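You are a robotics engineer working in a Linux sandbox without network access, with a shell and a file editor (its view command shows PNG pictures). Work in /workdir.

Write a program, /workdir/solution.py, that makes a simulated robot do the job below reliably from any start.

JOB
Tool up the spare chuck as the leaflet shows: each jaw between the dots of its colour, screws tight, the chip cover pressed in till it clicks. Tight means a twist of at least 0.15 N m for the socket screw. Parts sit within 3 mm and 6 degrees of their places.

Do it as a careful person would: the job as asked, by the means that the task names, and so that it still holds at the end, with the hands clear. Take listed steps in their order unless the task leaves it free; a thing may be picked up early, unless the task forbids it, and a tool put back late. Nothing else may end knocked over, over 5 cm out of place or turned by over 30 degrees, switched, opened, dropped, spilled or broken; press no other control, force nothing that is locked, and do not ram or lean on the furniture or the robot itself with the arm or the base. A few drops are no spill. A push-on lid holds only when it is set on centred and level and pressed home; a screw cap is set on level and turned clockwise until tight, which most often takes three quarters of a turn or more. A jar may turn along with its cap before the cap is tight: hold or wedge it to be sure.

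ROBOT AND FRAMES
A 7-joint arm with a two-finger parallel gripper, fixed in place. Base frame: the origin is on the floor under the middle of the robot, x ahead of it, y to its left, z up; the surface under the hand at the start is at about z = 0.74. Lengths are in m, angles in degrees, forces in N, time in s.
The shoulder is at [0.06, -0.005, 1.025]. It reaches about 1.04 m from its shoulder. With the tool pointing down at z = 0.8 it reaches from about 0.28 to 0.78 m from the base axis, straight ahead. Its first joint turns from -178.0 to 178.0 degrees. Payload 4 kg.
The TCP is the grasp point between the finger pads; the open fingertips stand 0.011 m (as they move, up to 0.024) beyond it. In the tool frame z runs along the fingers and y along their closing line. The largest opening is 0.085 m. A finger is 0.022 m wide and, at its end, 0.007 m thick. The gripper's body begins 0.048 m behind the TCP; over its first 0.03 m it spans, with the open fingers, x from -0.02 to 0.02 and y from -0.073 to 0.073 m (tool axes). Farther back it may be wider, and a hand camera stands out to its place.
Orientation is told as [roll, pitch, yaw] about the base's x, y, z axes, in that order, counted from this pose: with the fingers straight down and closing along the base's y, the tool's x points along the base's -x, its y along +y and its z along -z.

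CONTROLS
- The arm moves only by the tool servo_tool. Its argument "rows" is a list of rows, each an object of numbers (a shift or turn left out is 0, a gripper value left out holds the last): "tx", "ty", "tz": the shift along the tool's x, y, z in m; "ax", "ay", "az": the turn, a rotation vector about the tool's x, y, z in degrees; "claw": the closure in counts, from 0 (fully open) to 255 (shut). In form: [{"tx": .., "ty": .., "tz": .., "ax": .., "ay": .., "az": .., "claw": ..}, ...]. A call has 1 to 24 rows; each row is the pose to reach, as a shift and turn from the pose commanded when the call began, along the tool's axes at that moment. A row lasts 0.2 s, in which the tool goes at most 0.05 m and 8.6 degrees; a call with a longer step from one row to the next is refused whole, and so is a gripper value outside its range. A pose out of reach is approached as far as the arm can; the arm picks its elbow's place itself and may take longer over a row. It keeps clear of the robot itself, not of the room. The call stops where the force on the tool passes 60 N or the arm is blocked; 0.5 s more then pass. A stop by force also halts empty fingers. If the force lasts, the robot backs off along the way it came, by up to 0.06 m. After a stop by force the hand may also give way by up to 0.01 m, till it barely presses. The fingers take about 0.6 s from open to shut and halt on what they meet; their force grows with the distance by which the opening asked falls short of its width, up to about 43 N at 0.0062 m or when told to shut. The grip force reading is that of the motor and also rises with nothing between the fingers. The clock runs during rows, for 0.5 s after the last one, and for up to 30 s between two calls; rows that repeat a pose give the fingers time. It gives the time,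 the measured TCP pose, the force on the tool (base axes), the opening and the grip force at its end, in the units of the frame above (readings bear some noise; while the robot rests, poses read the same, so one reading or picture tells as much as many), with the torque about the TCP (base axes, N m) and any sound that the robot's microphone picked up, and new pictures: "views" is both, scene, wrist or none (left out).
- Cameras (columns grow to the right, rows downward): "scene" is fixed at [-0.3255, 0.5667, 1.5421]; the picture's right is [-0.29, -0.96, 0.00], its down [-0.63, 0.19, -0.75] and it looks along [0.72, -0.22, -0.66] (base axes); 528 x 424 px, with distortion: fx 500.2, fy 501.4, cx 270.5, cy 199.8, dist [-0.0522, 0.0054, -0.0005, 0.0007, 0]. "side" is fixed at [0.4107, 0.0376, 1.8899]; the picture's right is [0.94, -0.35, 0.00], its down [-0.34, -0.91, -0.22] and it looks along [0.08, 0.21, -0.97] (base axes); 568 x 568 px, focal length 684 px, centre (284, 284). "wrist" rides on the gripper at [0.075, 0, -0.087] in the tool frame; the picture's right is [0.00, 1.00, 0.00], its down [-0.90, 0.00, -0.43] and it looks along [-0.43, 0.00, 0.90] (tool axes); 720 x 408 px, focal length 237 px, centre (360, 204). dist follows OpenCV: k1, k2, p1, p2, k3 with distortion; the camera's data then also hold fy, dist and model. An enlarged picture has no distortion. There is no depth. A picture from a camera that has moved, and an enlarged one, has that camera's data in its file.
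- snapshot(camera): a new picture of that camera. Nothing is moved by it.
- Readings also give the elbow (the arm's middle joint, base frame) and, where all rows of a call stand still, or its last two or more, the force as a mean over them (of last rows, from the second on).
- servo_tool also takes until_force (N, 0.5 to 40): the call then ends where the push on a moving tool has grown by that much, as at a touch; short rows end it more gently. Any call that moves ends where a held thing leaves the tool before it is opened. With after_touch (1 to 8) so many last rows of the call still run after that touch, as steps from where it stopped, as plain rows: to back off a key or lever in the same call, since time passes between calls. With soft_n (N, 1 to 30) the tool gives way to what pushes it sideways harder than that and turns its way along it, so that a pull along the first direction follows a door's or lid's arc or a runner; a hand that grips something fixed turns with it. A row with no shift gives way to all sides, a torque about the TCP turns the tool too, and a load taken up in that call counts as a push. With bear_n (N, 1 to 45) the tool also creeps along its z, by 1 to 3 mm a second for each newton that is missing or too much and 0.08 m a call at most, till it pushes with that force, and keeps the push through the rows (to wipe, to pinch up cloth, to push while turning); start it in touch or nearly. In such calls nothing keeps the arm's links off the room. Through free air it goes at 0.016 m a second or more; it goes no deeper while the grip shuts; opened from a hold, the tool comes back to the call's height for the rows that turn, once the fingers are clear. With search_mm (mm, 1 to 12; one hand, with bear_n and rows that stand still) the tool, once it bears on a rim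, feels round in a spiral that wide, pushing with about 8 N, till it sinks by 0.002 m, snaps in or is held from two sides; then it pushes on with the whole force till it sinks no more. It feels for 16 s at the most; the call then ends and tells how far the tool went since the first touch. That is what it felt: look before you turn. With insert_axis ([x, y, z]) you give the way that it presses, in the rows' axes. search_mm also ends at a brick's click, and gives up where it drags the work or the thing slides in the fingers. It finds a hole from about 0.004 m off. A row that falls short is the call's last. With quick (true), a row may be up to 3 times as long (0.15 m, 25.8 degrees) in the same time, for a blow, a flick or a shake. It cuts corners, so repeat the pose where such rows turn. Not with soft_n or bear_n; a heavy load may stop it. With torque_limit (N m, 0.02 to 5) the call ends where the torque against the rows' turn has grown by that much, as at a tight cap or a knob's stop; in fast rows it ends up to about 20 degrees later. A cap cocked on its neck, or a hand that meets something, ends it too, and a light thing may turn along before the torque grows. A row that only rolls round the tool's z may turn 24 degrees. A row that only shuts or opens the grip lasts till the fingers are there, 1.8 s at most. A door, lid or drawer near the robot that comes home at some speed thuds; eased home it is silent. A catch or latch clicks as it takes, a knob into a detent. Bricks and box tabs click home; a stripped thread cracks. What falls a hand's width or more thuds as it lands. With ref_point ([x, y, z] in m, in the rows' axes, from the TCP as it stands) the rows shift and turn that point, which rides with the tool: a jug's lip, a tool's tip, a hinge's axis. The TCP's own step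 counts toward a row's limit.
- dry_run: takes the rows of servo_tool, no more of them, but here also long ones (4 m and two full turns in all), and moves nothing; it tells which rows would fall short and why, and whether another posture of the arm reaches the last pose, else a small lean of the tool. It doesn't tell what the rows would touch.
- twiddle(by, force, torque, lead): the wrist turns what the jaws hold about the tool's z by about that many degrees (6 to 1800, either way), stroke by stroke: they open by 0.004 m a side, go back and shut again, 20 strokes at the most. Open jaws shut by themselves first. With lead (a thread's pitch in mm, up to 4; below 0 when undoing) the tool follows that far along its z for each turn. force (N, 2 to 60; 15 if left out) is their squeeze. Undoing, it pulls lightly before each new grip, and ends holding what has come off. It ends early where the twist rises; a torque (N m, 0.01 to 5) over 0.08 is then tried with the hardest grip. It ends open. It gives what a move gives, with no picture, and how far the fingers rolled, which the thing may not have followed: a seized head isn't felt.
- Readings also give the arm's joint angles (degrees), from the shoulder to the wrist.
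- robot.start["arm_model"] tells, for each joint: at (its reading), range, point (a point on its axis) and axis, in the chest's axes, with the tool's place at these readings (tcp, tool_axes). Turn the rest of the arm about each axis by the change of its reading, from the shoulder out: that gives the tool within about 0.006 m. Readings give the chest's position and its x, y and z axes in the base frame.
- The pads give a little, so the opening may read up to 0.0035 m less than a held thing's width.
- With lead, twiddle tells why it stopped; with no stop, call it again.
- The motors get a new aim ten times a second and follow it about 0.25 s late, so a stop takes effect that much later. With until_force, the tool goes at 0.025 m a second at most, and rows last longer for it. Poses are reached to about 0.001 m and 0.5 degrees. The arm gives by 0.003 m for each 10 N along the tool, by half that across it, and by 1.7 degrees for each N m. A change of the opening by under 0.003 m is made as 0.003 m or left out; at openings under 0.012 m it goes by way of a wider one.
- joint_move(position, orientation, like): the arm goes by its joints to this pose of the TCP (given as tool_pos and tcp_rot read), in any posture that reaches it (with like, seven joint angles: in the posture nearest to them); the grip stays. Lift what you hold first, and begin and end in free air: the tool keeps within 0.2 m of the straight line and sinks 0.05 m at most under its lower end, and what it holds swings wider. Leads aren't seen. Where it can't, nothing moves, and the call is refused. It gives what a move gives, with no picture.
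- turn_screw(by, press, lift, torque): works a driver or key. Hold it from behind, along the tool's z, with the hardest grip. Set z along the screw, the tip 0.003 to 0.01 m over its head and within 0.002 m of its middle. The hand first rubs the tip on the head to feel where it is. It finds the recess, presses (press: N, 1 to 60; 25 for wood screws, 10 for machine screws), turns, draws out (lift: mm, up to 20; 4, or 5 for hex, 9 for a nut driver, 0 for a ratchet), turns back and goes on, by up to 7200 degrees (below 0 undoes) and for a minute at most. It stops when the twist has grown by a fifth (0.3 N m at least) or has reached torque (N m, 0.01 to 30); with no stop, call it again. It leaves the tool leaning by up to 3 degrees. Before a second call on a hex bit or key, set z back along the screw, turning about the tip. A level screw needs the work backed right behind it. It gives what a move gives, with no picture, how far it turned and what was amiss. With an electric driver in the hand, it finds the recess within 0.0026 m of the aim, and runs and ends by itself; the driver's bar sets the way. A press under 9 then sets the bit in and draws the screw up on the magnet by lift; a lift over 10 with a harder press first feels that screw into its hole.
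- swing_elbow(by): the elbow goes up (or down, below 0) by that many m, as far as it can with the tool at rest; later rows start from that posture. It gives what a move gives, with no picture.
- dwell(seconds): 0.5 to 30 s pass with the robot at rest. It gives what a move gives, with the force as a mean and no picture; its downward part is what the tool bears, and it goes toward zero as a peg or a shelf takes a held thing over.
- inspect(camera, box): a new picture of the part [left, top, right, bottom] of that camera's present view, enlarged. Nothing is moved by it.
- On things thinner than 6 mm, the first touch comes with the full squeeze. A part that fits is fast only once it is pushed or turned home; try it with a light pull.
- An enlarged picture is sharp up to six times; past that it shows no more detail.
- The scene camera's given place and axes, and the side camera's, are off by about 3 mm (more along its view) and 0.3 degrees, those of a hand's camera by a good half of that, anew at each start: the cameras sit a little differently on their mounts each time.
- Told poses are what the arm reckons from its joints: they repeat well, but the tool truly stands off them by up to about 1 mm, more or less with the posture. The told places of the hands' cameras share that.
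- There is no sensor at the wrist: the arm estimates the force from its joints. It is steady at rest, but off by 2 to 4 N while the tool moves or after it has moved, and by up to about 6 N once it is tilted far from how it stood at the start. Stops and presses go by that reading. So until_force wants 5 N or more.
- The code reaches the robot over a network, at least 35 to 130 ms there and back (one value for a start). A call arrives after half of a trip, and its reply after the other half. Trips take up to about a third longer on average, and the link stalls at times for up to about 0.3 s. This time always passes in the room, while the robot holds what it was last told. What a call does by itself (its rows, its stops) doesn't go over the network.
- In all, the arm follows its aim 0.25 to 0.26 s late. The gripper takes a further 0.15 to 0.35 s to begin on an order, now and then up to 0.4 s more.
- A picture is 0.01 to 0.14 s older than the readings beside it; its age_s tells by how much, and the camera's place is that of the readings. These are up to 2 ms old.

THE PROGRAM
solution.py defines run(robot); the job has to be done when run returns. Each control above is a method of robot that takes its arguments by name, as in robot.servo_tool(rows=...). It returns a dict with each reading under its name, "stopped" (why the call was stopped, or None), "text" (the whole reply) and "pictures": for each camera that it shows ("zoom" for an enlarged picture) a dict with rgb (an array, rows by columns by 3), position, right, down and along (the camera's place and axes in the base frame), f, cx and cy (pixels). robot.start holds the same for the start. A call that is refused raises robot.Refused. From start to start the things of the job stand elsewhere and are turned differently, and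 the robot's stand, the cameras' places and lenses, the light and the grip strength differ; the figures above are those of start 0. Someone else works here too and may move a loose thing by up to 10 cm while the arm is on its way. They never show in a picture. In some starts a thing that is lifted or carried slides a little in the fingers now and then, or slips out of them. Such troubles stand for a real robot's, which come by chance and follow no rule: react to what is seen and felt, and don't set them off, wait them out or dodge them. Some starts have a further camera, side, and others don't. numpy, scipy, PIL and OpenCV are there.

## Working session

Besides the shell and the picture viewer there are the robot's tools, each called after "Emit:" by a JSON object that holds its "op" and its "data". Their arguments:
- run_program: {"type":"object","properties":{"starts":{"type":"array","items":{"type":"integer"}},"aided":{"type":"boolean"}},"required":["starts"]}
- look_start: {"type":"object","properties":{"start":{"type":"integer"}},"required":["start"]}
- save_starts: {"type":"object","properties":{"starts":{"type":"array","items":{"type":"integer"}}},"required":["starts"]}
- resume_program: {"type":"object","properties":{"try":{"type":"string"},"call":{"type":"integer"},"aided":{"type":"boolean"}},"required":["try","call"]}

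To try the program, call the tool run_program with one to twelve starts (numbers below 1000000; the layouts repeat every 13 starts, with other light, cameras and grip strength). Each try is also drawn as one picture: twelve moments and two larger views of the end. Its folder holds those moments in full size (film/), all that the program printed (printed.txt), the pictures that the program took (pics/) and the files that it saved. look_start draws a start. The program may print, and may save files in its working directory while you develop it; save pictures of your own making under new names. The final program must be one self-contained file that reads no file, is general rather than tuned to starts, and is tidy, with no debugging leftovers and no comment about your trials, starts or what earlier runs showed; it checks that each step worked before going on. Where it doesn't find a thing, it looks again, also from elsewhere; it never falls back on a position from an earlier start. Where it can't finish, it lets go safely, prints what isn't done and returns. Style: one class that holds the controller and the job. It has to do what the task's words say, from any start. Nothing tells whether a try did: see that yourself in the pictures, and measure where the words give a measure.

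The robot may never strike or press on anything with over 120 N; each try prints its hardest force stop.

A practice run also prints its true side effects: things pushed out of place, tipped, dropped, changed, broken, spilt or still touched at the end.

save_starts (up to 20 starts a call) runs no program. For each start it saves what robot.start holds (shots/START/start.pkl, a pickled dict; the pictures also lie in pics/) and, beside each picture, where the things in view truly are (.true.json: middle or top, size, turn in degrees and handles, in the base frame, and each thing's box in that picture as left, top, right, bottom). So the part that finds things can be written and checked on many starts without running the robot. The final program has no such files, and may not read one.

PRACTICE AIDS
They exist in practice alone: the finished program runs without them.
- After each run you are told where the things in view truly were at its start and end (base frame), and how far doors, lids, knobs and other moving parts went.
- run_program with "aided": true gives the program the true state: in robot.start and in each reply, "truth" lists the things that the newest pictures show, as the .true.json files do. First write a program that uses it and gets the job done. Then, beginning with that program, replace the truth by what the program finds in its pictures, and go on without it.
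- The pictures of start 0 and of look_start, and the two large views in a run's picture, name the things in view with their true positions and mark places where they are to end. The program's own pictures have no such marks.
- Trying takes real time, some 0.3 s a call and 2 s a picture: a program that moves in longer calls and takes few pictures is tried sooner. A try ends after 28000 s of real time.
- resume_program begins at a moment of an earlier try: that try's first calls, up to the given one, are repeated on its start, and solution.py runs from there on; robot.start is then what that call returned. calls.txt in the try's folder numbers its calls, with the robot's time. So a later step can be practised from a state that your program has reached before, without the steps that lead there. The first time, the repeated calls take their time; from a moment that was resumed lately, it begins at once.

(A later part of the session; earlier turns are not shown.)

```bash
cd /workdir && cat src/c_vision.py
```

```text
    # ------------------------------------------------------------ pictures

    def develop(self, picture, tool, opening):
        """A picture with the hand's pose, prepared for finding edges and colours."""
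        rgb = picture["rgb"].astype(np.float32)
        red, green, blue = cv2.split(np.log(cv2.GaussianBlur(rgb, (0, 0), 0.8) + 6))
        tone = np.dstack([red - green, blue - green, green])
        sample = tone[::4, ::4]
        woody = (np.abs(sample[..., :2] - self.wood[:2]) < (0.08, 0.11)).all(2)
        wood = np.median(sample[woody], axis=0) if woody.mean() > 0.2 else self.wood
        if self.chuck is None:
            self.wood = wood
        u, v, light = cv2.split((tone - wood).astype(np.float32))
        neutral = (v > 0.2) & (v < 0.5) & (u < -0.08)
        colours = {
            "red": (u > 0.3) & (u + v > 0.28),
            "orange": (u > 0.27) & (u + v < 0.28),
            "blue": (v > 0.5) & (u < -0.3),
            "yellow": ((v < -0.24) & (u < 0.27)) | ((u + 0.5 * v < -0.15) & (v < 0.24) & (light > 0.2)),
            "dark": (neutral & (light < -0.1)) | ((light < -1.0) & (np.abs(v - 0.2) < 0.35) & (u < 0.25)),
            "grey": neutral & (light > -0.25),
            "wood": (np.abs(u + 0.4 * v) < 0.08) & (np.abs(v) < 0.19) & (light > -0.9),
            "paper": (v > 0.12) & (u < -0.1) & (light > 0.2),
        }
        return Record(tool=tool, fingers=(finger_shape(opening), tool), colours=colours, focal=picture["f"],
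                      centre=np.array([picture["cx"], picture["cy"]]) - 0.5, size=np.array(rgb.shape[1::-1]),
                      soft=cv2.GaussianBlur(np.sqrt(rgb), (0, 0), 0.9))

    def eye(self, view):
        return (view.tool @ self.mount)[:3, 3]

    def project(self, view, points):
        local = apply(inv(view.tool @ self.mount), points)
        return local[..., :2] / np.maximum(local[..., 2:], 0.01) * view.focal + view.centre

    def locate(self, view, pixel, height):
        """The point at this height that a pixel shows."""
        camera = view.tool @ self.mount
        ray = camera[:3, :3] @ np.r_[(pixel - view.centre) / view.focal, 1]
        return camera[:3, 3] + ray * (height - camera[2, 3]) / min(ray[2], -0.05)

    def in_sight(self, view, points, blockers=()):
        """Which points lie in the picture, with neither a finger nor one of the blockers in front."""
        pixels = self.project(view, points)
        seen = ((pixels > 3) & (pixels < view.size - 4)).all(1)
        eye = self.eye(view)
        for form, at in (view.fingers, *blockers):
            back = inv(at)
            seen[seen] = free_way(form, apply(back, eye), apply(back, points[seen]), 0.7 * MM) == 1
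        return seen

    def silhouette(self, view, things, grow=0):
        """The mask of the pixels that some placed shapes cover."""
        mask = np.zeros(view.size[::-1], np.uint8)
        for form, at in things:
            for corners in form.corners:
                pixels = self.project(view, apply(at, corners)).clip(-9000, 9000)
                hull = cv2.convexHull(pixels.round().astype(np.int32))
                cv2.fillConvexPoly(mask, hull, 1)
                if grow:
                    cv2.polylines(mask, [hull], True, 1, 2 * grow)
        return mask > 0

    def colour_share(self, views, part, at, blockers):
        """How much of the upper side of a part, so placed, these pictures show in its colour."""
        points, hits = upper_side(part.form, at), [np.zeros(0)]
        for view in views:
            columns, rows = self.project(view, points[self.in_sight(view, points, blockers)]).round().astype(int).T
            hits.append(view.colours[KINDS[part.kind].colour][rows, columns])
        hits = np.concatenate(hits)
        return hits.mean() if len(hits) else 0.0

    # ------------------------------------------------------------ fitting shapes to edges

    def outline(self, view, form, at, blockers=()):
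        """Points on the visible edges of a placed shape, and the edges' directions."""
        eye = apply(inv(at), self.eye(view))
        sight = eye - form.points
        left, right = (sight * form.left).sum(1) > 0, (sight * form.right).sum(1) > 0
        keep = (left != right) | (left & form.crease)
        keep[keep] = free_way(form, eye, form.points[keep], -0.15 * MM) == 1
        keep[keep] = self.in_sight(view, apply(at, form.points[keep]), blockers)
        return apply(at, form.points[keep]), form.tangents[keep] @ at[:3, :3].T

    def probe(self, view, form, at, axes, blockers):
        """Edge pixels, their normals, and how they move with the shape (6) and the camera mount (6)."""
        points, tangents = self.outline(view, form, at, blockers)
        pixels = self.project(view, points)
        runs = self.project(view, points + 1e-4 * tangents) - pixels
        normals = runs[:, ::-1] * (1, -1) / np.maximum(norm(runs, axis=1), 1e-9)[:, None]
        slope = np.stack([((self.project(view, points + 1e-5 * axis) - pixels) * normals).sum(1) / 1e-5
                          for axis in np.eye(3)], 1)
        columns = []
        for frame, sign in ((axes, 1), (view.tool @ self.mount, -1)):
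            moment = np.radians(np.cross(points - frame[:3, 3], slope))
            columns += [sign * slope @ frame[:3, :3], sign * moment @ frame[:3, :3]]
        return pixels, normals, np.hstack(columns)

    @staticmethod
    def contrast(view, pixels, normals, offsets):
        """The picture's contrast across each edge, at these offsets along its normal."""
        step = offsets[1] - offsets[0]
        offsets = np.r_[offsets[0] - step, offsets, offsets[-1] + step]
        line = pixels[:, None] + offsets[:, None] * normals[:, None]
        side = normals[:, None, ::-1] * (1.2, -1.2)
        values = sum(cv2.remap(view.soft, (line + k * side).astype(np.float32), None, cv2.INTER_LINEAR,
                               borderMode=cv2.BORDER_REPLICATE) for k in (-1, 0, 1)) / 3
        return norm(values[:, 2:] - values[:, :-2], axis=2)

    def fit(self, views, form, guess, slack, axes=None, blockers=(), calibrate=False):
        """Moves a shape until its edges lie on those of the pictures.

        slack tells how unsure the guess is, along (mm) and about (degrees) the axes, which are upright
        and through the shape's middle unless given. Returns the pose and the share of its edges found.
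        """
        axes = pose(apply(guess, form.middle)) if axes is None else axes
        mount_slack = (2, 2, 2, 0.3, 0.3, 0.3) if calibrate else (0,) * 6
        sigma = np.r_[slack, mount_slack] * np.tile(np.repeat((MM, 1), 3), 2)
        mount, state, share = self.mount, np.zeros(12), 0.0
        at = guess
        for scale, span in ((1, 0), (0.3, 0), (0, 3), (0, 2), (0, 1.5)):
            probes = [(view, *self.probe(view, form, at, axes, blockers)) for view in views]
            probes = [probe for probe in probes if len(probe[1])]
            if sum(len(probe[1]) for probe in probes) < 12:
                break
            slopes = np.vstack([probe[3] for probe in probes]) * sigma
            span = span or np.clip(2.5 * scale * np.sqrt((slopes ** 2).sum(1).mean()), 3, 80)
            offsets = np.linspace(-span, span, 2 * int(min(2 * span, 24)) + 1)
            strength = np.vstack([self.contrast(*probe[:3], offsets) for probe in probes])
            if scale:
                state += self.vote(slopes, offsets, strength, scale, state)
            else:
                change, share = self.adjust(slopes, offsets, strength, state)
                state += change
            move = state * sigma
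            at = axes @ twisted(move[:3], move[3:6]) @ inv(axes) @ guess
            self.mount = mount @ twisted(move[6:9], move[9:])
        return at, share

    @staticmethod
    def vote(slopes, offsets, strength, scale, state):
        """Of many trial moves, the one that brings the most edge points onto contrast."""
        some = slice(None, None, 1 + len(slopes) // 300)
        merit = cv2.GaussianBlur((strength / (strength + 0.6))[some], (9, 1), 1.5)
        merit = np.pad(merit, ((0, 0), (1, 1)), constant_values=np.median(merit))
        trials = np.random.default_rng(0).normal(size=(1200, 12)) * np.linspace(0, 1.3 * scale, 1200)[:, None] ** 0.5
        trials *= (scale / 1.3) ** 0.5 * slopes.any(0)
        index = np.rint((slopes[some] @ trials.T - offsets[0]) / (offsets[1] - offsets[0])).astype(int)
        score = np.take_along_axis(merit, index.clip(-1, len(offsets)) + 1, 1).mean(0)
        return trials[np.argmax(score - 0.003 * ((trials + state) ** 2).sum(1))]

    @staticmethod
    def adjust(slopes, offsets, strength, state):
        """The least-squares move onto the nearest contrast peaks, and the share of points that fit it."""
        rows = np.arange(len(slopes))
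        peak = np.argmax((strength * np.exp(-0.5 * (offsets / offsets[-1]) ** 2))[:, 1:-1], 1) + 1
        before, top, after = (strength[rows, peak + k] for k in (-1, 0, 1))
        found = (top > 0.1) & (top >= before) & (top >= after)
        error = offsets[peak] + 0.25 * ((before - after) / np.minimum(before - 2 * top + after, -1e-6)).clip(-1, 1)
        change = np.zeros(12)
        for _ in range(4):
            weight = found * top / (top + 0.2) / (1 + ((error - slopes @ change) / (0.3 * offsets[-1])) ** 2)
            weighted = slopes.T * weight * 0.3
            change = np.linalg.solve(weighted @ slopes + np.eye(12), weighted @ error - state)
        return change, np.mean(found & (np.abs(error - slopes @ change) < 1))

    # ------------------------------------------------------------ finding the fixed things

    @staticmethod
    def blobs(mask):
        """Area, centre and box (left, top, width, height) of each patch in a mask."""
        _, _, stats, centres = cv2.connectedComponentsWithStats(mask.astype(np.uint8), connectivity=4)
        return [(stat[4], centre, stat[:4]) for stat, centre in zip(stats[1:], centres[1:]) if stat[4] >= 12]

    def dot_pairs(self, view):
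        """For each pair of like dots: its colour, and the chuck's centre and station angle that it suggests."""
        pairs = []
        for colour in ("red", "blue", "yellow"):
            dots = []
            for area, pixel, _ in self.blobs(view.colours[colour]):
                dot = self.locate(view, pixel, self.bench + 0.07)
                if 0.005 < np.sqrt(area) * norm(dot - self.eye(view)) / view.focal < 0.018:
                    dots.append(dot)
            for first, second in permutations(dots, 2):
                if abs(norm(second - first) - 0.05) < 0.004:
                    angle = heading(second - first) - 90
                    pairs.append((colour, (first + second) / 2 - 0.064 * along(angle), angle))
        return pairs

    def spot_chuck(self, views):
        """The chuck's pose and the angle of each colour's station on it, or None."""
        pairs = [pair for view in views for pair in self.dot_pairs(view)]
        for _, centre, angle in pairs:
            stations = {colour: 120 * round(wrapped(turn - angle) / 120) for colour, other, turn in pairs
                        if norm(other - centre) < 0.015 and abs(wrapped(3 * (turn - angle))) < 25}
            if len(set(stations.values())) == 3:
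                at, share = self.fit(views, CHUCK, pose(centre, yaw=angle), (4, 4, 0, 0, 0, 3))
                if share > 0.15:
                    return at, stations
        return None

    def chart(self, views, colour, height):
        """Outlines of the patches of the plane at this height that most pictures show in this colour."""
        steps = np.arange(-0.55, 0.55, 0.003)
        cells = np.dstack([*np.meshgrid(steps, steps), np.zeros((len(steps),) * 2)]) + (*self.chuck[:2, 3], height)
        total, seen = np.zeros((2, *cells.shape[:2]))
        for view in views:
            layer = view.colours[colour].astype(np.uint8)
            layer[self.silhouette(view, [(CHUCK, self.chuck)], 3)] = 0
            layer[self.silhouette(view, [view.fingers], 3) | view.colours["orange"]] = 2
            value = cv2.remap(layer, self.project(view, cells).astype(np.float32), None, cv2.INTER_NEAREST,
                              borderValue=2)
            total += value == 1
            seen += value < 2
        mask = cv2.morphologyEx((total > 0.6 * seen).astype(np.uint8), cv2.MORPH_OPEN, np.ones((2, 2)))
        contours = cv2.findContours(mask, cv2.RETR_EXTERNAL, cv2.CHAIN_APPROX_NONE)[0]
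        return [cells[line[:, 0, 1], line[:, 0, 0], :2].astype(np.float32) for line in contours if len(line) > 50]

    def best_fit(self, views, form, guesses, slack):
        """The best fit from several guesses, as a list that is empty if there is no fair one."""
        fits = [self.fit(views, form, guess, slack, blockers=[(CHUCK, self.chuck)]) for guess in guesses]
        return [(form, at) for at, share in sorted(fits, key=lambda fit: -fit[1])[:1] if share > 0.1]

    def find_fixtures(self, views):
        """The parts holder, the hex key in its holder and the leaflet, as placed shapes."""
        fixtures = []
        for form, height, size in ((HOLDER, 0.02, (0.104, 0.15)), (HEX_KEY, 0.04, (0.08, 0.09))):
            guesses = []
            for patch in self.chart(views, "blue", self.bench + height):
                centre, sides, angle = cv2.minAreaRect(patch)
                if np.abs(np.sort(sides) - size).max() < 0.03:
                    guesses += [pose((*centre, self.bench), yaw=angle + turn) for turn in (0, 90)]
            fixtures += self.best_fit(views, form, guesses, (5, 5, 0, 0, 0, 4))
        patches = [patch for patch in self.chart(views, "paper", self.bench) if norm(np.ptp(patch, axis=0)) > 0.1]
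        guesses = []
        if patches:
            hull = cv2.convexHull(np.vstack(patches))
            hull = cv2.approxPolyDP(hull, 0.008, True)[:, 0].astype(float)
            for first, second in zip(hull, np.roll(hull, 1, 0)):
                yaw = heading(second - first) + 180
                if norm(second - first) > 0.15 and apply(inv(pose((*first, 0), yaw=yaw)), self.chuck[:3, 3])[1] < 0:
                    guesses += [pose((*end, self.bench), yaw=yaw) @ pose((side * 0.21, 0, 0))
                                for end, side in ((first, -1), (second, 1))]
        return fixtures + self.best_fit(views, LEAFLET, guesses, (8, 4, 0, 0, 0, 2))

    def find_spots(self, views):
        """Points on the open bench, within easy reach, where a part may be set down."""
        disc = np.vstack([ring(circle(radius, sides=12), 0) for radius in (15, 30, 50)]) * MM
        spots, centre = [], heading(self.chuck[:3, 3] - self.shoulder)
        for radius, turn in product((0.42, 0.47, 0.52, 0.57, 0.62), range(-60, 61, 5)):
            spot = np.r_[self.shoulder[:2], self.bench] + radius * along(centre + turn)
            bare = np.zeros(len(disc), bool)
            for view in views:
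                seen = self.in_sight(view, spot + disc)
                columns, rows = self.project(view, spot + disc[seen]).round().astype(int).T
                bare[seen] |= view.colours["wood"][rows, columns]
            if bare.all():
                spots.append(spot)
        return spots

    # ------------------------------------------------------------ finding the parts

    def placings(self, view, kind, signed, box, floor, rest):
        """Where in the box a part so resting covers a mask best: one placing, and one turned well away from it."""
        form, half = KINDS[kind].form, 22
        rested = resting(form, *rest)
        pixel = box[:2] + (box[2:] - 1) / 2
        height = floor + apply(rested, form.middle)[2]
        spot = self.locate(view, pixel, height)
        reach = np.ptp(self.project(view, spot + form.radius * np.vstack([np.eye(3), -np.eye(3)])), axis=0).max() / 2
        scale = min(1.5, 16 / reach)
        size = (box[2:] * scale / 2).astype(int) + half + 4
        patch = cv2.warpAffine(signed, np.c_[np.eye(2) * scale, size - pixel * scale], tuple(2 * size + 1))
        solids = [apply(rested, corners) for corners in form.corners]
        if form is KEY:  # its sides mirror the bench: only the upper face is grey
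            solids = [corners[corners[:, 2] > corners[:, 2].max() - MM] for corners in solids]
        results = []
        for yaw in range(0, 1 if KINDS[kind].same is ANY_YAW and lean(rested) < 1 else 180 if form is KEY else 360, 15):
            at = pose((*spot[:2], floor), yaw=yaw)
            inside = np.zeros((2 * half + 1,) * 2, np.uint8)
            for corners in solids:
                pixels = (self.project(view, apply(at, corners)) - pixel) * scale + half
                cv2.fillConvexPoly(inside, cv2.convexHull(np.rint(pixels * 16).astype(np.int32)), 1, shift=4)
            rim = cv2.dilate(inside, np.ones((5, 5))) - inside
            kernel = (inside / max(1, inside.sum()) - rim / max(1, rim.sum())).astype(np.float32) / 2
            _, match, _, corner = cv2.minMaxLoc(cv2.matchTemplate(patch, kernel, cv2.TM_CCORR))
            results.append((match, yaw, at, pixel + (np.array(corner) + half - size) / scale))
        results.sort(key=lambda result: -result[0])
        others = [result for result in results if abs(wrapped(result[1] - results[0][1])) > 60]
        return [Record(kind=kind, form=form, match=match, usual=rest in KINDS[kind].rests[:1], astray=False,
                       at=shifted(at @ rested, self.locate(view, centre, height) - spot))
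                for match, _, at, centre in results[:1] + others[:1]]

    def holder_holes(self):
        """The bottoms of the parts holder's holes."""
        return [apply(at, (x * MM, y * MM, 0.006)) for form, at in self.fixtures if form is HOLDER
                for x, y in HOLDER_HOLES]

    def holder_hole(self, point, within):
        return next((hole for hole in self.holder_holes() if norm((hole - point)[:2]) < within), None)

    def explain(self, view, colour, signed, box, blockers):
        """The part that explains a patch of colour best, or None."""
        spot = self.locate(view, box[:2] + box[2:] / 2, self.bench + 0.03)
        hole = self.holder_hole(spot, 0.014)
        raised = any(form is HOLDER and distance(form, apply(inv(at), [spot - 0.02 * UP]))[0] < 0
                     for form, at in self.fixtures)
        options = [option for kind, traits in KINDS.items() if traits.colour == colour for rest in traits.rests
                   for option in self.placings(view, kind, signed, box, self.bench + 0.02 * raised, rest)]
        if colour == "dark" and hole is not None:
            options = [option for option in options if option.usual]
            for option in self.placings(view, "screw", signed, box, hole[2], (0, 0)):
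                option.at, option.match = pose(hole), option.match + 0.2
                options.append(option)
        options.sort(key=lambda option: -option.match - 0.1 * option.usual)
        parts = [option for option in options[:5] if option.match > max(0.5, options[0].match - 0.15)
                 and self.confirm(view, option, blockers)]
        return max(parts, key=lambda part: part.score, default=None)

    def confirm(self, view, part, blockers):
        """Fits a supposed part to the picture's edges and scores it; false if it cannot be there."""
        points = apply(part.at, part.form.points[::4])
        depth = min(distance(form, apply(inv(at), points)).min() for form, at in blockers)
        if depth < -0.005 and self.holder_hole(part.at[:3, 3], 0.001) is None:
            return False
        if self.in_sight(view, points, blockers).mean() < 0.45:
            return False
        part.at, part.share = self.fit([view], part.form, part.at, (1.5, 1.5, 0, 0, 0, 5), blockers=blockers)
        part.score = part.match + part.share + 0.12 * part.usual
        return part.share > 0.2 and part.score > 1.0

    def detect(self, view):
        """All loose parts that a picture shows."""
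        blockers = self.obstacles(loose=False)
        covered = self.silhouette(view, [view.fingers, *(thing for thing in blockers if thing[0] is not HOLDER)], 2)
        holder = self.silhouette(view, [thing for thing in blockers if thing[0] is HOLDER], 3)
        drab = ((view.colours["dark"] | view.colours["grey"]) & ~covered).astype(np.uint8)
        _, labels, stats, centres = cv2.connectedComponentsWithStats(drab, connectivity=4)
        floor = np.array([self.patch_width(view, stat[4], centre) > 0.07 for stat, centre in zip(stats, centres)])
        floor = cv2.dilate(floor[labels] * drab, np.ones((5, 5))) > 0
        ground = view.colours["wood"] | (view.colours["blue"] & holder)
        parts = []
        for colour in ("red", "blue", "yellow", "dark", "grey"):
            mask = view.colours[colour]
            masked = mask & (covered | floor | (holder & (colour == "blue")))
            if colour == "grey":
                masked |= mask & self.silhouette(view, [(part.form, part.at) for part in parts], 2)
            tried = set()
            while True:
                signed = np.where(mask, ~masked, -1.0 * ground).astype(np.float32)
                boxes = [box for area, pixel, box in self.blobs(mask & ~masked)
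                         if 0.007 < self.patch_width(view, area, pixel) < 0.08 and tuple(box) not in tried]
                tried |= {tuple(box) for box in boxes}
                fresh = [part for box in boxes if (part := self.explain(view, colour, signed, box, blockers))]
                if not fresh:
                    break
                masked |= self.silhouette(view, [(part.form, part.at) for part in fresh], 3) & mask
                parts += fresh
        return [part for part in parts if norm(part.at[:2, 3] - self.shoulder[:2]) < 1.0]

    def patch_width(self, view, area, pixel):
        """The side of the square, on the bench, that covers as many pixels."""
        spot = self.locate(view, pixel, self.bench + 0.015)
        return np.sqrt(area) * apply(inv(view.tool @ self.mount), spot)[2] / view.focal

    def obstacles(self, loose=True, but=None):
        """The placed shapes on the bench."""
        parts = self.fitted() + (self.loose if loose else [])
        fixed = [] if self.chuck is None else [(CHUCK, self.chuck), *self.fixtures]
        return fixed + [(part.form, part.at) for part in parts if part is not but]
```

```bash
cd /workdir && cat src/d_motion.py src/e_plan.py
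```

```text
    # ------------------------------------------------------------ the arm

    def read(self, reply):
        self.reply = reply
        self.tool = pose(reply["tool_pos"], *reply["tcp_rot"]) @ TOOL_DOWN
        return reply

    def joints(self, tools):
        """Joint angles with the elbow on top, for one tool pose or many, and whether the arm is at ease there."""
        upper, fore, hand = self.links
        tools = np.reshape(tools, (-1, 4, 4))
        wrist = tools[:, :3, 3] - hand * tools[:, :3, 2] - self.shoulder
        span = norm(wrist, axis=1)
        bend = np.arccos(((span ** 2 - upper ** 2 - fore ** 2) / (2 * upper * fore)).clip(-1, 1))
        lift = np.arccos(wrist[:, 2] / span) - np.arctan2(fore * np.sin(bend), upper + fore * np.cos(bend))
        base = np.arctan2(wrist[:, 1], wrist[:, 0])
        forearm = Rotation.from_euler("ZY", np.c_[base, lift + bend]).as_matrix()
        rest = forearm.transpose(0, 2, 1) @ tools[:, :3, :3]
        angles = np.degrees(np.c_[base, lift, 0 * base, bend, -np.arctan2(rest[:, 1, 2], rest[:, 0, 2]),
                                  np.arccos(rest[:, 2, 2].clip(-1, 1)), np.arctan2(rest[:, 2, 1], rest[:, 2, 0])])
        low, high = (-102, -100, -1, 20, -100, 18, -160), (102, 110, 1, 138, 100, 110, 160)
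        return angles, ((angles > low) & (angles < high)).all(1)

    def posture(self, angles):
        """The tool pose at these joint angles, with the elbow on top."""
        base, lift, _, bend, roll, nod, turn = angles
        frame = pose(self.shoulder, pitch=lift, yaw=base)
        upper, fore, hand = (length * UP for length in self.links)
        frame = frame @ pose(upper, pitch=bend) @ pose(fore, pitch=nod, yaw=-roll)
        return frame @ pose(hand, yaw=180 - turn)

    def within_reach(self, tool, inward=0.0):
        """The pose, drawn toward the robot by this much, or by as much as the arm needs to reach it."""
        wrist = tool[:3, 3] - self.links[2] * tool[:3, 2] - self.shoulder
        longest = np.sqrt(max(0.04, (0.98 * sum(self.links[:2])) ** 2 - wrist[2] ** 2))
        return shifted(tool, -along(heading(wrist)) * max(inward, norm(wrist[:2]) - longest))

    def send(self, poses, claws=None, start=None, **options):
        """One servo call through these poses. start is the pose last commanded, where that is known."""
        start = self.tool if start is None else start
        steps = [np.r_[step[:3, 3].round(4), turn_of(step).round(1)] for step in inv(start) @ np.array(poses)]
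        rows = [dict(zip(("tx", "ty", "tz", "ax", "ay", "az"), step.tolist())) for step in steps]
        for index, counts in (claws or {}).items():
            rows[index]["claw"] = counts
        reply = self.read(self.robot.servo_tool(rows=rows, **options))
        self.commanded = self.tool if reply["stopped"] else start @ twisted(steps[-1][:3], steps[-1][3:])
        return reply

    def follow(self, corners, step=0.045, opening=None, **options):
        """Moves along straight lines through these poses and comes to rest. False if it was stopped."""
        path, start = [self.tool], self.tool
        for corner in corners:
            first = path[-1]
            move = inv(first) @ corner
            count = int(max(norm(move[:3, 3]) / step, norm(turn_of(move)) / 8.3)) + 1
            path += [first @ twisted(move[:3, 3] * k / count, turn_of(move) * k / count) for k in range(1, count + 1)]
        path, claws = path[1:] + path[-1:], None if opening is None else {0: claw(opening)}
        for index in range(0, len(path), 21):
            if self.send(path[index:index + 21], claws, start, **options)["stopped"]:
                return False
            start = self.commanded
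        return True

    def set_fingers(self, opening):
        return self.read(self.robot.servo_tool(rows=[{"claw": claw(opening)}]))["opening"]

    def bear(self, force, rows=3, **options):
        """Pushes straight down with this force."""
        down = (-self.tool[2, :3]).tolist()
        return self.read(self.robot.servo_tool(rows=[{}] * rows, bear_n=force, insert_axis=down, **options))

    def ease(self):
        """Takes the push off whatever the tool bears on."""
        for _ in range(3):
            push = self.reply["wrist_force"][2]
            if push < 6:
                return
            self.follow([shifted(self.tool, UP * min(0.008, (push - 2) * 0.4 * MM))])

    # ------------------------------------------------------------ keeping clear

    @staticmethod
    def room(tool, boxes, things):
        """The gap between the hand's boxes and some placed shapes, up to 0.03 m."""
        centres, halves = boxes.mean(1), np.ptp(boxes, axis=1) / 2
        corners = apply(tool, box_corners(boxes))
        gap = 0.03
        for form, at in things:
            into_hand = inv(tool) @ at
            near = norm((np.abs(apply(into_hand, form.middle) - centres) - halves).clip(0), axis=1) < form.radius + gap
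            if near.any():
                points = apply(into_hand, form.points)[:, None]
                gap = min(gap, (np.abs(points - centres[near]) - halves[near]).max(2).min(),
                          distance(form, apply(inv(at), corners[near].reshape(-1, 3))).min())
        return gap

    def burden(self, opening=None):
        """The boxes of the hand and of what it holds."""
        boxes = hand_boxes(self.reply["opening"] if opening is None else opening)
        if self.held is None:
            return boxes
        corners = apply(self.held.hold, self.held.form.every)
        return np.vstack([boxes, [(corners.min(0), corners.max(0))]])

    def route(self, goal, boxes):
        """Poses that lead to the goal: up, across on a way that is free of the known things, and down."""
        things = self.obstacles()
        corners = box_corners(boxes).reshape(-1, 3)
        best = (-1, None)
        for level, inward in sorted(product((0.06, 0.09, 0.115, 0.14, 0.18, 0.29), (0, 0.08, 0.16)), key=sum):
            ends = [self.within_reach(shifted(end, UP * max(0, self.bench + level - apply(end, corners)[:, 2].min())),
                                      inward) for end in (self.tool, goal)]
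            first, last = self.joints(ends)[0]
            first[6] += 360 * round((self.reply["joint angles"][6] - first[6]) / 360)
            fine = [self.posture(first + (last - first) * share) for share in np.linspace(0, 1, 9)]
            steps = [inv(a) @ b for a, b in zip(fine, fine[1:])]
            count = int(8 * max(max(norm(step[:3, 3]) / 0.042, norm(turn_of(step)) / 7.9) for step in steps)) + 1
            path = []
            for share in np.linspace(0, 1, count + 1):
                tool = self.posture(first + (last - first) * share)
                tool[2, 3] = (1 - share) * ends[0][2, 3] + share * ends[1][2, 3]
                tool[2, 3] += max(0, self.bench + level - apply(tool, corners)[:, 2].min())
                path.append(self.within_reach(tool))
            gap = min(self.room(tool, boxes, things) for tool in path)
            for end, top in ((self.tool, path[0]), (goal, path[-1])):
                legs = [shifted(end, (top - end)[:3, 3] * share) for share in (0.15, 0.3, 0.5, 0.75)]
                if min(self.room(tool, boxes, things) for tool in legs) < min(0.004, self.room(end, boxes, things) - MM):
                    gap = min(gap, 0)
            best = max(best, (gap, path), key=lambda option: option[0])
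            if gap > 0.018:
                break
        if best[0] < 0.003:
            raise RuntimeError("there is no free way for the hand")
        moves = [tool for tool, before in zip(best[1], [self.tool] + best[1]) if np.abs(tool - before).max() > MM]
        return moves + [goal]

    def go(self, goal, opening=None):
        """Travels to a pose in free air."""
        wrist = self.tool[:3, 3] - self.links[2] * self.tool[:3, 2] - self.shoulder
        if abs((self.reply["elbow"] - self.shoulder) @ along(heading(wrist) + 90)) > 0.07:
            self.read(self.robot.swing_elbow(by=0.3))
        widest = None if opening is None else max(opening, self.reply["opening"])
        arrived = self.follow(self.route(goal, self.burden(widest)), 0.025 if self.held else 0.045, opening)
        self.check_hold()
        if not arrived or norm((self.tool - goal)[:3, 3]) > 0.015 or norm(turn_of(inv(goal) @ self.tool)) > 5:
            raise RuntimeError("the arm did not arrive: " + str(self.reply["stopped"]))

    def align(self, goal, point):
        """Brings a point that rides with the tool exactly to its place, taking up the joints' play from one side."""
        lead = 0.002 * along(heading(goal[:3, 3] - self.shoulder) + 90) + 0.005 * UP
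        self.follow([shifted(goal, lead)])
        for share in (0.5, 0):
            self.follow([shifted(self.tool, apply(goal, point) + share * lead - apply(self.tool, point))])

    # ------------------------------------------------------------ looking

    def picture(self, box):
        reply = self.robot.inspect(camera="wrist", box=[int(side) for side in box])
        return self.develop(reply["pictures"]["zoom"], self.tool, self.reply["opening"])

    def look(self, point, radius):
        """An enlarged picture of what lies within a radius of a point."""
        local = apply(inv(self.tool @ self.mount), point)
        half = np.clip(CAMERA_FOCAL * radius / local[2], 34, 204) * CAMERA_SIZE / CAMERA_SIZE[1]
        centre = np.clip(local[:2] / local[2] * CAMERA_FOCAL + CAMERA_SIZE / 2, half, CAMERA_SIZE - half)
        return self.picture(np.r_[centre - half, centre + half])

    def view_from(self, point, height, yaw, offset=0.03):
        """Moves to where the camera sees a point from above, with the hand turned as near to this yaw as it can."""
        boxes, things = hand_boxes(FULL_OPENING), self.obstacles()
        for turn, rise in product(sorted(range(-180, 180, 20), key=abs), (0, 0.06, 0.14)):
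            tool = pose(point + (height + rise) * UP, yaw=yaw + turn) @ TOOL_DOWN @ pose((-offset, 0, 0))
            tool = self.within_reach(tool)
            if self.joints(tool)[1][0] and self.room(tool, boxes, things) > 0.02:
                return self.go(tool, FULL_OPENING)
        raise RuntimeError("there is no place to look from")

    def yaw(self):
        """The hand's present turn about the vertical."""
        return heading(self.tool[:3, 1]) - 90

    def circle_chuck(self, radius=0.115):
        """Pictures of the chuck from all round."""
        centre, views = self.chuck[:3, 3], []
        for index, turn in enumerate(range(-150, 151, 60)):
            self.view_from(centre, 0.1 + 0.03 * (index % 2), heading(centre - self.shoulder) + 180 + turn, 0.055)
            views.append(self.look(centre - 0.01 * UP, radius))
        return views

    def circle_point(self, point):
        """Pictures of the bench round a point, from three sides."""
        point, views = np.r_[point[:2], self.bench + 0.02], []
        for turn in (-110, 0, 110):
            self.view_from(point, 0.15, heading(point - self.shoulder) + 180 + turn, 0.04)
            views.append(self.look(point, 0.11))
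        return views

    def sweep(self, azimuths, radius=0.58):
        """Pictures of the bench from a high arc round the robot."""
        views = []
        for azimuth in (azimuth for azimuth in azimuths if abs(azimuth) < 97):
            place = np.r_[self.shoulder[:2], self.bench + 0.31] + radius * along(azimuth)
            self.go(self.within_reach(pose(place, yaw=azimuth - 90) @ TOOL_DOWN), FULL_OPENING)
            views.append(self.picture((130, 0, 630, 283)))
        return views

    def review(self, views):
        """Brings the list of loose parts up to date with some pictures; returns the parts that they show."""
        found = []
        for part in sorted((part for view in views for part in self.detect(view)), key=lambda part: -part.score):
            if not any(clash(part, other) for other in found):
                found.append(part)
        blockers = self.obstacles(loose=False)

        def gone(part):
            shows = [view for view in views if self.in_sight(view, apply(part.at, part.form.every), blockers).all()]
            return any(clash(part, other) for other in found) or any(
                view.colours["wood"][self.silhouette(view, [(part.form, part.at)])].mean() > 0.85 for view in shows)
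        self.loose = found + [part for part in self.loose if not gone(part)]
        return found

    def survey(self):
        """Finds the chuck, the other fixed things and the parts, and calibrates the camera on the chuck."""
        scene = self.robot.start["pictures"]["scene"]
        watched = scene["position"] + scene["along"] * (BENCH - scene["position"][2]) / scene["along"][2]
        azimuths = heading(watched - self.shoulder) + np.arange(-48, 49, 16)
        azimuths = azimuths[::-1] if heading(self.tool[:3, 3]) > azimuths.mean() else azimuths
        views = self.sweep(azimuths)
        found = self.spot_chuck(views)
        if not found:
            views = self.sweep(range(-96, 97, 16), 0.55)
            found = self.spot_chuck(views)
        if not found:
            raise RuntimeError("the chuck was not found")
        self.chuck, self.stations = found
        self.fixtures = self.find_fixtures(views)
        self.bare_views = self.circle_chuck()
        for _ in range(2):
            self.chuck, share = self.fit(self.bare_views, CHUCK, self.chuck, (2, 2, 0.5, 0, 0, 1), self.chuck,
                                         calibrate=True)
        if share < 0.25:
            raise RuntimeError("the chuck could not be measured")
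        self.bench = self.chuck[2, 3] - 0.07
        self.fixtures, self.spots = self.find_fixtures(views), self.find_spots(views)
        self.review(views)

    # ------------------------------------------------------------ choosing a grasp

    @staticmethod
    def closing_lines(at, axis):
        """The directions in which the fingers may close on an axis of a part; nearly level ones are made level."""
        if axis is not None:
            lines = [at[:3, axis]]
        elif lean(at) < 15:
            lines = [at[:3, :3] @ along(angle) for angle in range(0, 180, 15)]
        else:
            level = along(heading(at[:3, 2]) + 90)
            lines = [Rotation.from_rotvec(roll * at[:3, 2], degrees=True).apply(level) for roll in (0, 25, -25)]
        return [along(heading(line)) if abs(line[2]) < 0.17 else line for line in lines if abs(line[2]) < 0.7]

    def grasps(self, part):
        """Ways to take a part as it lies: (cost, tool pose, width, the spot pinched in the part's frame)."""
        floor = apply(part.at, part.form.every)[:, 2].min() + 1.4 * MM
        for rank, (axis, width, first, last, reaches) in enumerate(KINDS[part.kind].grips):
            face = np.array(list(product(*(np.unique(np.linspace(*ends, 7)) for ends in zip(first, last))))) * MM
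            points, width = apply(part.at, face), width * MM
            slides = [0] if axis is None and lean(part.at) < 15 else np.arange(-3, 4) * 3.5 * MM
            for line, side, tilt in product(self.closing_lines(part.at, axis), (1, -1), TILTS):
                frame = pose(points.mean(0), roll=np.degrees(np.arcsin(side * line[2])), yaw=heading(side * line) - 90)
                frame = frame @ pose(pitch=180 + tilt)
                across, _, deep = apply(inv(frame), points).T
                height = frame[2, 3] - floor - PAD * abs(frame[2, 0]) - (width / 2 + 0.007) * abs(line[2])
                for (order, reach), slide in product(enumerate(reaches), slides):
                    depth = min(deep.min() + reach * MM, (height + slide * frame[2, 0] - order * MM) / -frame[2, 2])
                    bite = np.minimum(depth - deep, PAD - np.abs(across - slide)) / MM
                    if bite.max() > 3.6:
                        cost = (10 * rank + 7 * order + 0.4 * abs(tilt) + 2 * abs(slide) / MM + 50 * abs(line[2])
                                + 10 * max(0, 6 - bite.max()))
                        tool = shifted(frame, frame[:3, :3] @ (slide, 0, depth - fingertip(width)))
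                        yield cost, tool, width, face[bite > 0].mean(0)

    def grasp_room(self, part, tool, width):
        """The cost of a grasp's tightness, and the opening to come in with; an endless cost if it is blocked."""
        others, tip = self.obstacles(but=part), fingertip(width)
        if apply(tool, box_corners(hand_boxes(width)))[..., 2].min() < self.bench + MM:
            return np.inf, None
        for extra, spare in ((0, 0.012), (12, 0.006)):
            boxes = hand_boxes(width + spare, tip)
            gap = self.room(tool, boxes, others)
            if gap < MM or self.room(tool, boxes, [(part.form, part.at)]) < MM:
                continue
            ways = [tool @ pose((0, 0, -back)) for back in (0.015, 0.04, 0.08)]
            ways += [shifted(tool, UP * rise) for rise in (0.015, 0.035)]
            gap = min(gap, *(self.room(way, boxes, others) for way in ways))
            if gap > MM:
                return extra + 4 * max(0, 6 - gap / MM), width + spare
        return np.inf, None

    def on_chuck(self, at):
        return norm((at - self.chuck)[:2, 3]) < 0.085

    def is_seat(self, place):
        """Whether a place is one into which a part slides: on the chuck, or a hole of the holder."""
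        return self.on_chuck(place) or self.holder_hole(place[:3, 3], MM) is not None

    def release_room(self, part, place, hold, width):
        """The cost of letting a part go at a place, and how far above it that must be; endless if it cannot be."""
        boxes, others = hand_boxes(width + 0.005, fingertip(width)), self.obstacles(but=part)
        for drop in range(0, 1 + (KINDS[part.kind].drop if self.is_seat(place) else 6), 3):
            tool = shifted(place @ inv(hold), drop * MM * UP)
            gap = apply(tool, box_corners(boxes))[..., 2].min() - self.bench
            for rise in (0, 0.015, 0.04):
                gap = min(gap, self.room(shifted(tool, UP * rise), boxes, others)) if gap > 0.8 * MM else gap
            if gap > 0.8 * MM:
                return 3 * max(0, 4 - gap / MM) + 4 * drop, drop * MM
        return np.inf, 0

    def plan(self, part, places, limit, suits=lambda place: True):
        """The best grasp, under a limit of cost, that takes a part to one of these poses that suits, or None."""
        grasps = list(self.grasps(part)) if places else []
        if not grasps:
            return None
        costs, tools, widths, spots = map(np.array, zip(*grasps))
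        angles, fine = self.joints(tools)
        lifted, backed = tools.copy(), tools @ pose((0, 0, -0.08))
        lifted[:, 2, 3] += 0.035
        fine &= self.joints(lifted)[1] & self.joints(backed)[1]
        costs = costs + 0.04 * np.abs(angles[:, 6] - self.reply["joint angles"][6])
        for before in self.failed:
            likeness = np.abs((tools[:, :3, :3] * before[:3, :3]).sum(1)).min(1)
            costs += 30 * (likeness > 0.99) * (norm((tools - before)[:, :3, 3], axis=1) < 0.02)
        same = [pose(part.form.middle, *turn) @ pose(-part.form.middle) for turn in KINDS[part.kind].same]
        seats = np.array([place @ turn for place in places for turn in same])
        holds = inv(part.at) @ tools
        picks, drops = np.nonzero(fine[:, None] & (holds[:, :3, 2] @ seats[:, 2, :3].T < -0.45)
                                  & (np.abs(holds[:, :3, 1] @ seats[:, 2, :3].T) < 0.3))
        goals = seats[drops] @ holds[picks]
        if not len(goals):
            return None
        raised = goals.copy()
        raised[:, 2, 3] += 0.04
        there, fine = self.joints(goals)
        tilts = np.degrees(np.arccos(-goals[:, 2, 2].clip(-1, 1)))
        camera_low = (goals[:, 2, 0] < -0.3) & np.array([self.is_seat(seat) for seat in seats])[drops]
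        totals = (costs[picks] + (0.8 + camera_low) * tilts + 1.5 * (tilts - 44).clip(0)
                  + 0.04 * np.abs(there[:, 6] - angles[picks, 6]) + 0.3 * (45 - there[:, 3]).clip(0))
        totals[~(fine & self.joints(raised)[1])] = np.inf
        best, taking, leaving, suiting = Record(cost=limit), {}, {}, {}
        for index in np.argsort(totals):
            if totals[index] >= best.cost or len(taking) + len(leaving) > (500 if best.cost < limit else 2500):
                break
            pick, seat, which = picks[index], seats[drops[index]], drops[index] // len(same)
            if pick not in taking:
                taking[pick] = self.grasp_room(part, tools[pick], widths[pick])
            cost = totals[index] + taking[pick][0]
            if cost < best.cost and suiting.get(which, True):
                key = (goals[index].round(4) + 0.0).tobytes()
                if key not in leaving:
                    leaving[key] = self.release_room(part, seat, inv(holds[pick]), widths[pick])[0]
                if cost + leaving[key] < best.cost and which not in suiting:
                    suiting[which] = suits(places[which])
                if cost + leaving[key] < best.cost and suiting[which]:
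                    best = Record(cost=cost + leaving[key], part=part, tool=tools[pick], width=widths[pick],
                                  spot=spots[pick], opening=taking[pick][1], place=seat)
        return best if best.cost < limit else None

    def free_spots(self, part):
        """A few spots on the bench, well clear of everything else and not far from the part."""
        others = self.obstacles(but=part)

        def merit(spot):
            gap = min(distance(form, apply(inv(at), [spot + 0.01 * UP]))[0] for form, at in others)
            return min(gap, 0.09) - 0.1 * norm(spot - middle(part)) if gap > 0.045 else -1
        spots = []
        for spot in sorted(self.spots, key=merit, reverse=True):
            if merit(spot) > -1 and all(norm(spot - other) > 0.09 for other in spots):
                spots.append(spot)
        return spots[:3]

    def detour(self, part, seat, limit):
        """A grasp that takes a part to a place from which it gets to its seat more easily, or None."""
        traits, spots = KINDS[part.kind], self.free_spots(part)
        places = [pose(spot, yaw=yaw) @ resting(part.form, *rest) for rest in traits.rests for spot in spots
                  for yaw in range(0, 1 if traits.same is ANY_YAW and rest[1] == 0 else 360, 45)]
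        if part.form is SCREW:
            places += [pose(hole) for hole in self.holder_holes()
                       if all(norm((other.at[:3, 3] - hole)[:2]) > 0.03 for other in self.loose)]
        usual = resting(part.form, *traits.rests[0])[2, :3]
        halfway = [place for place in places if place[2, :3] @ usual > 0.99 or place[2, 2] > 0.99]

        def leads_on(place, goals):
            at, part.at = part.at, place
            plan = self.plan(part, goals, limit - 20)
            part.at = at
            return plan is not None
        return (self.plan(part, places, limit + 60, lambda place: leads_on(place, [seat]))
                or self.plan(part, places, limit + 60, lambda place: leads_on(place, halfway)))

    def best_plan(self, parts, seat, near=None):
        """The best way to get one of these parts to a seat, straight or by a detour; None if there is none."""
        for limit, straight in product((EASY, np.inf), (True, False)):
            plans = [self.plan(part, [seat], limit) if straight else self.detour(part, seat, limit) for part in parts]
            plans = [plan for plan in plans if plan]
            if plans:
                return min(plans, key=lambda plan: plan.cost - 40 * plan.part.score
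                           + (0 if near is None else 500 * norm(middle(plan.part) - near)))
        return None
```

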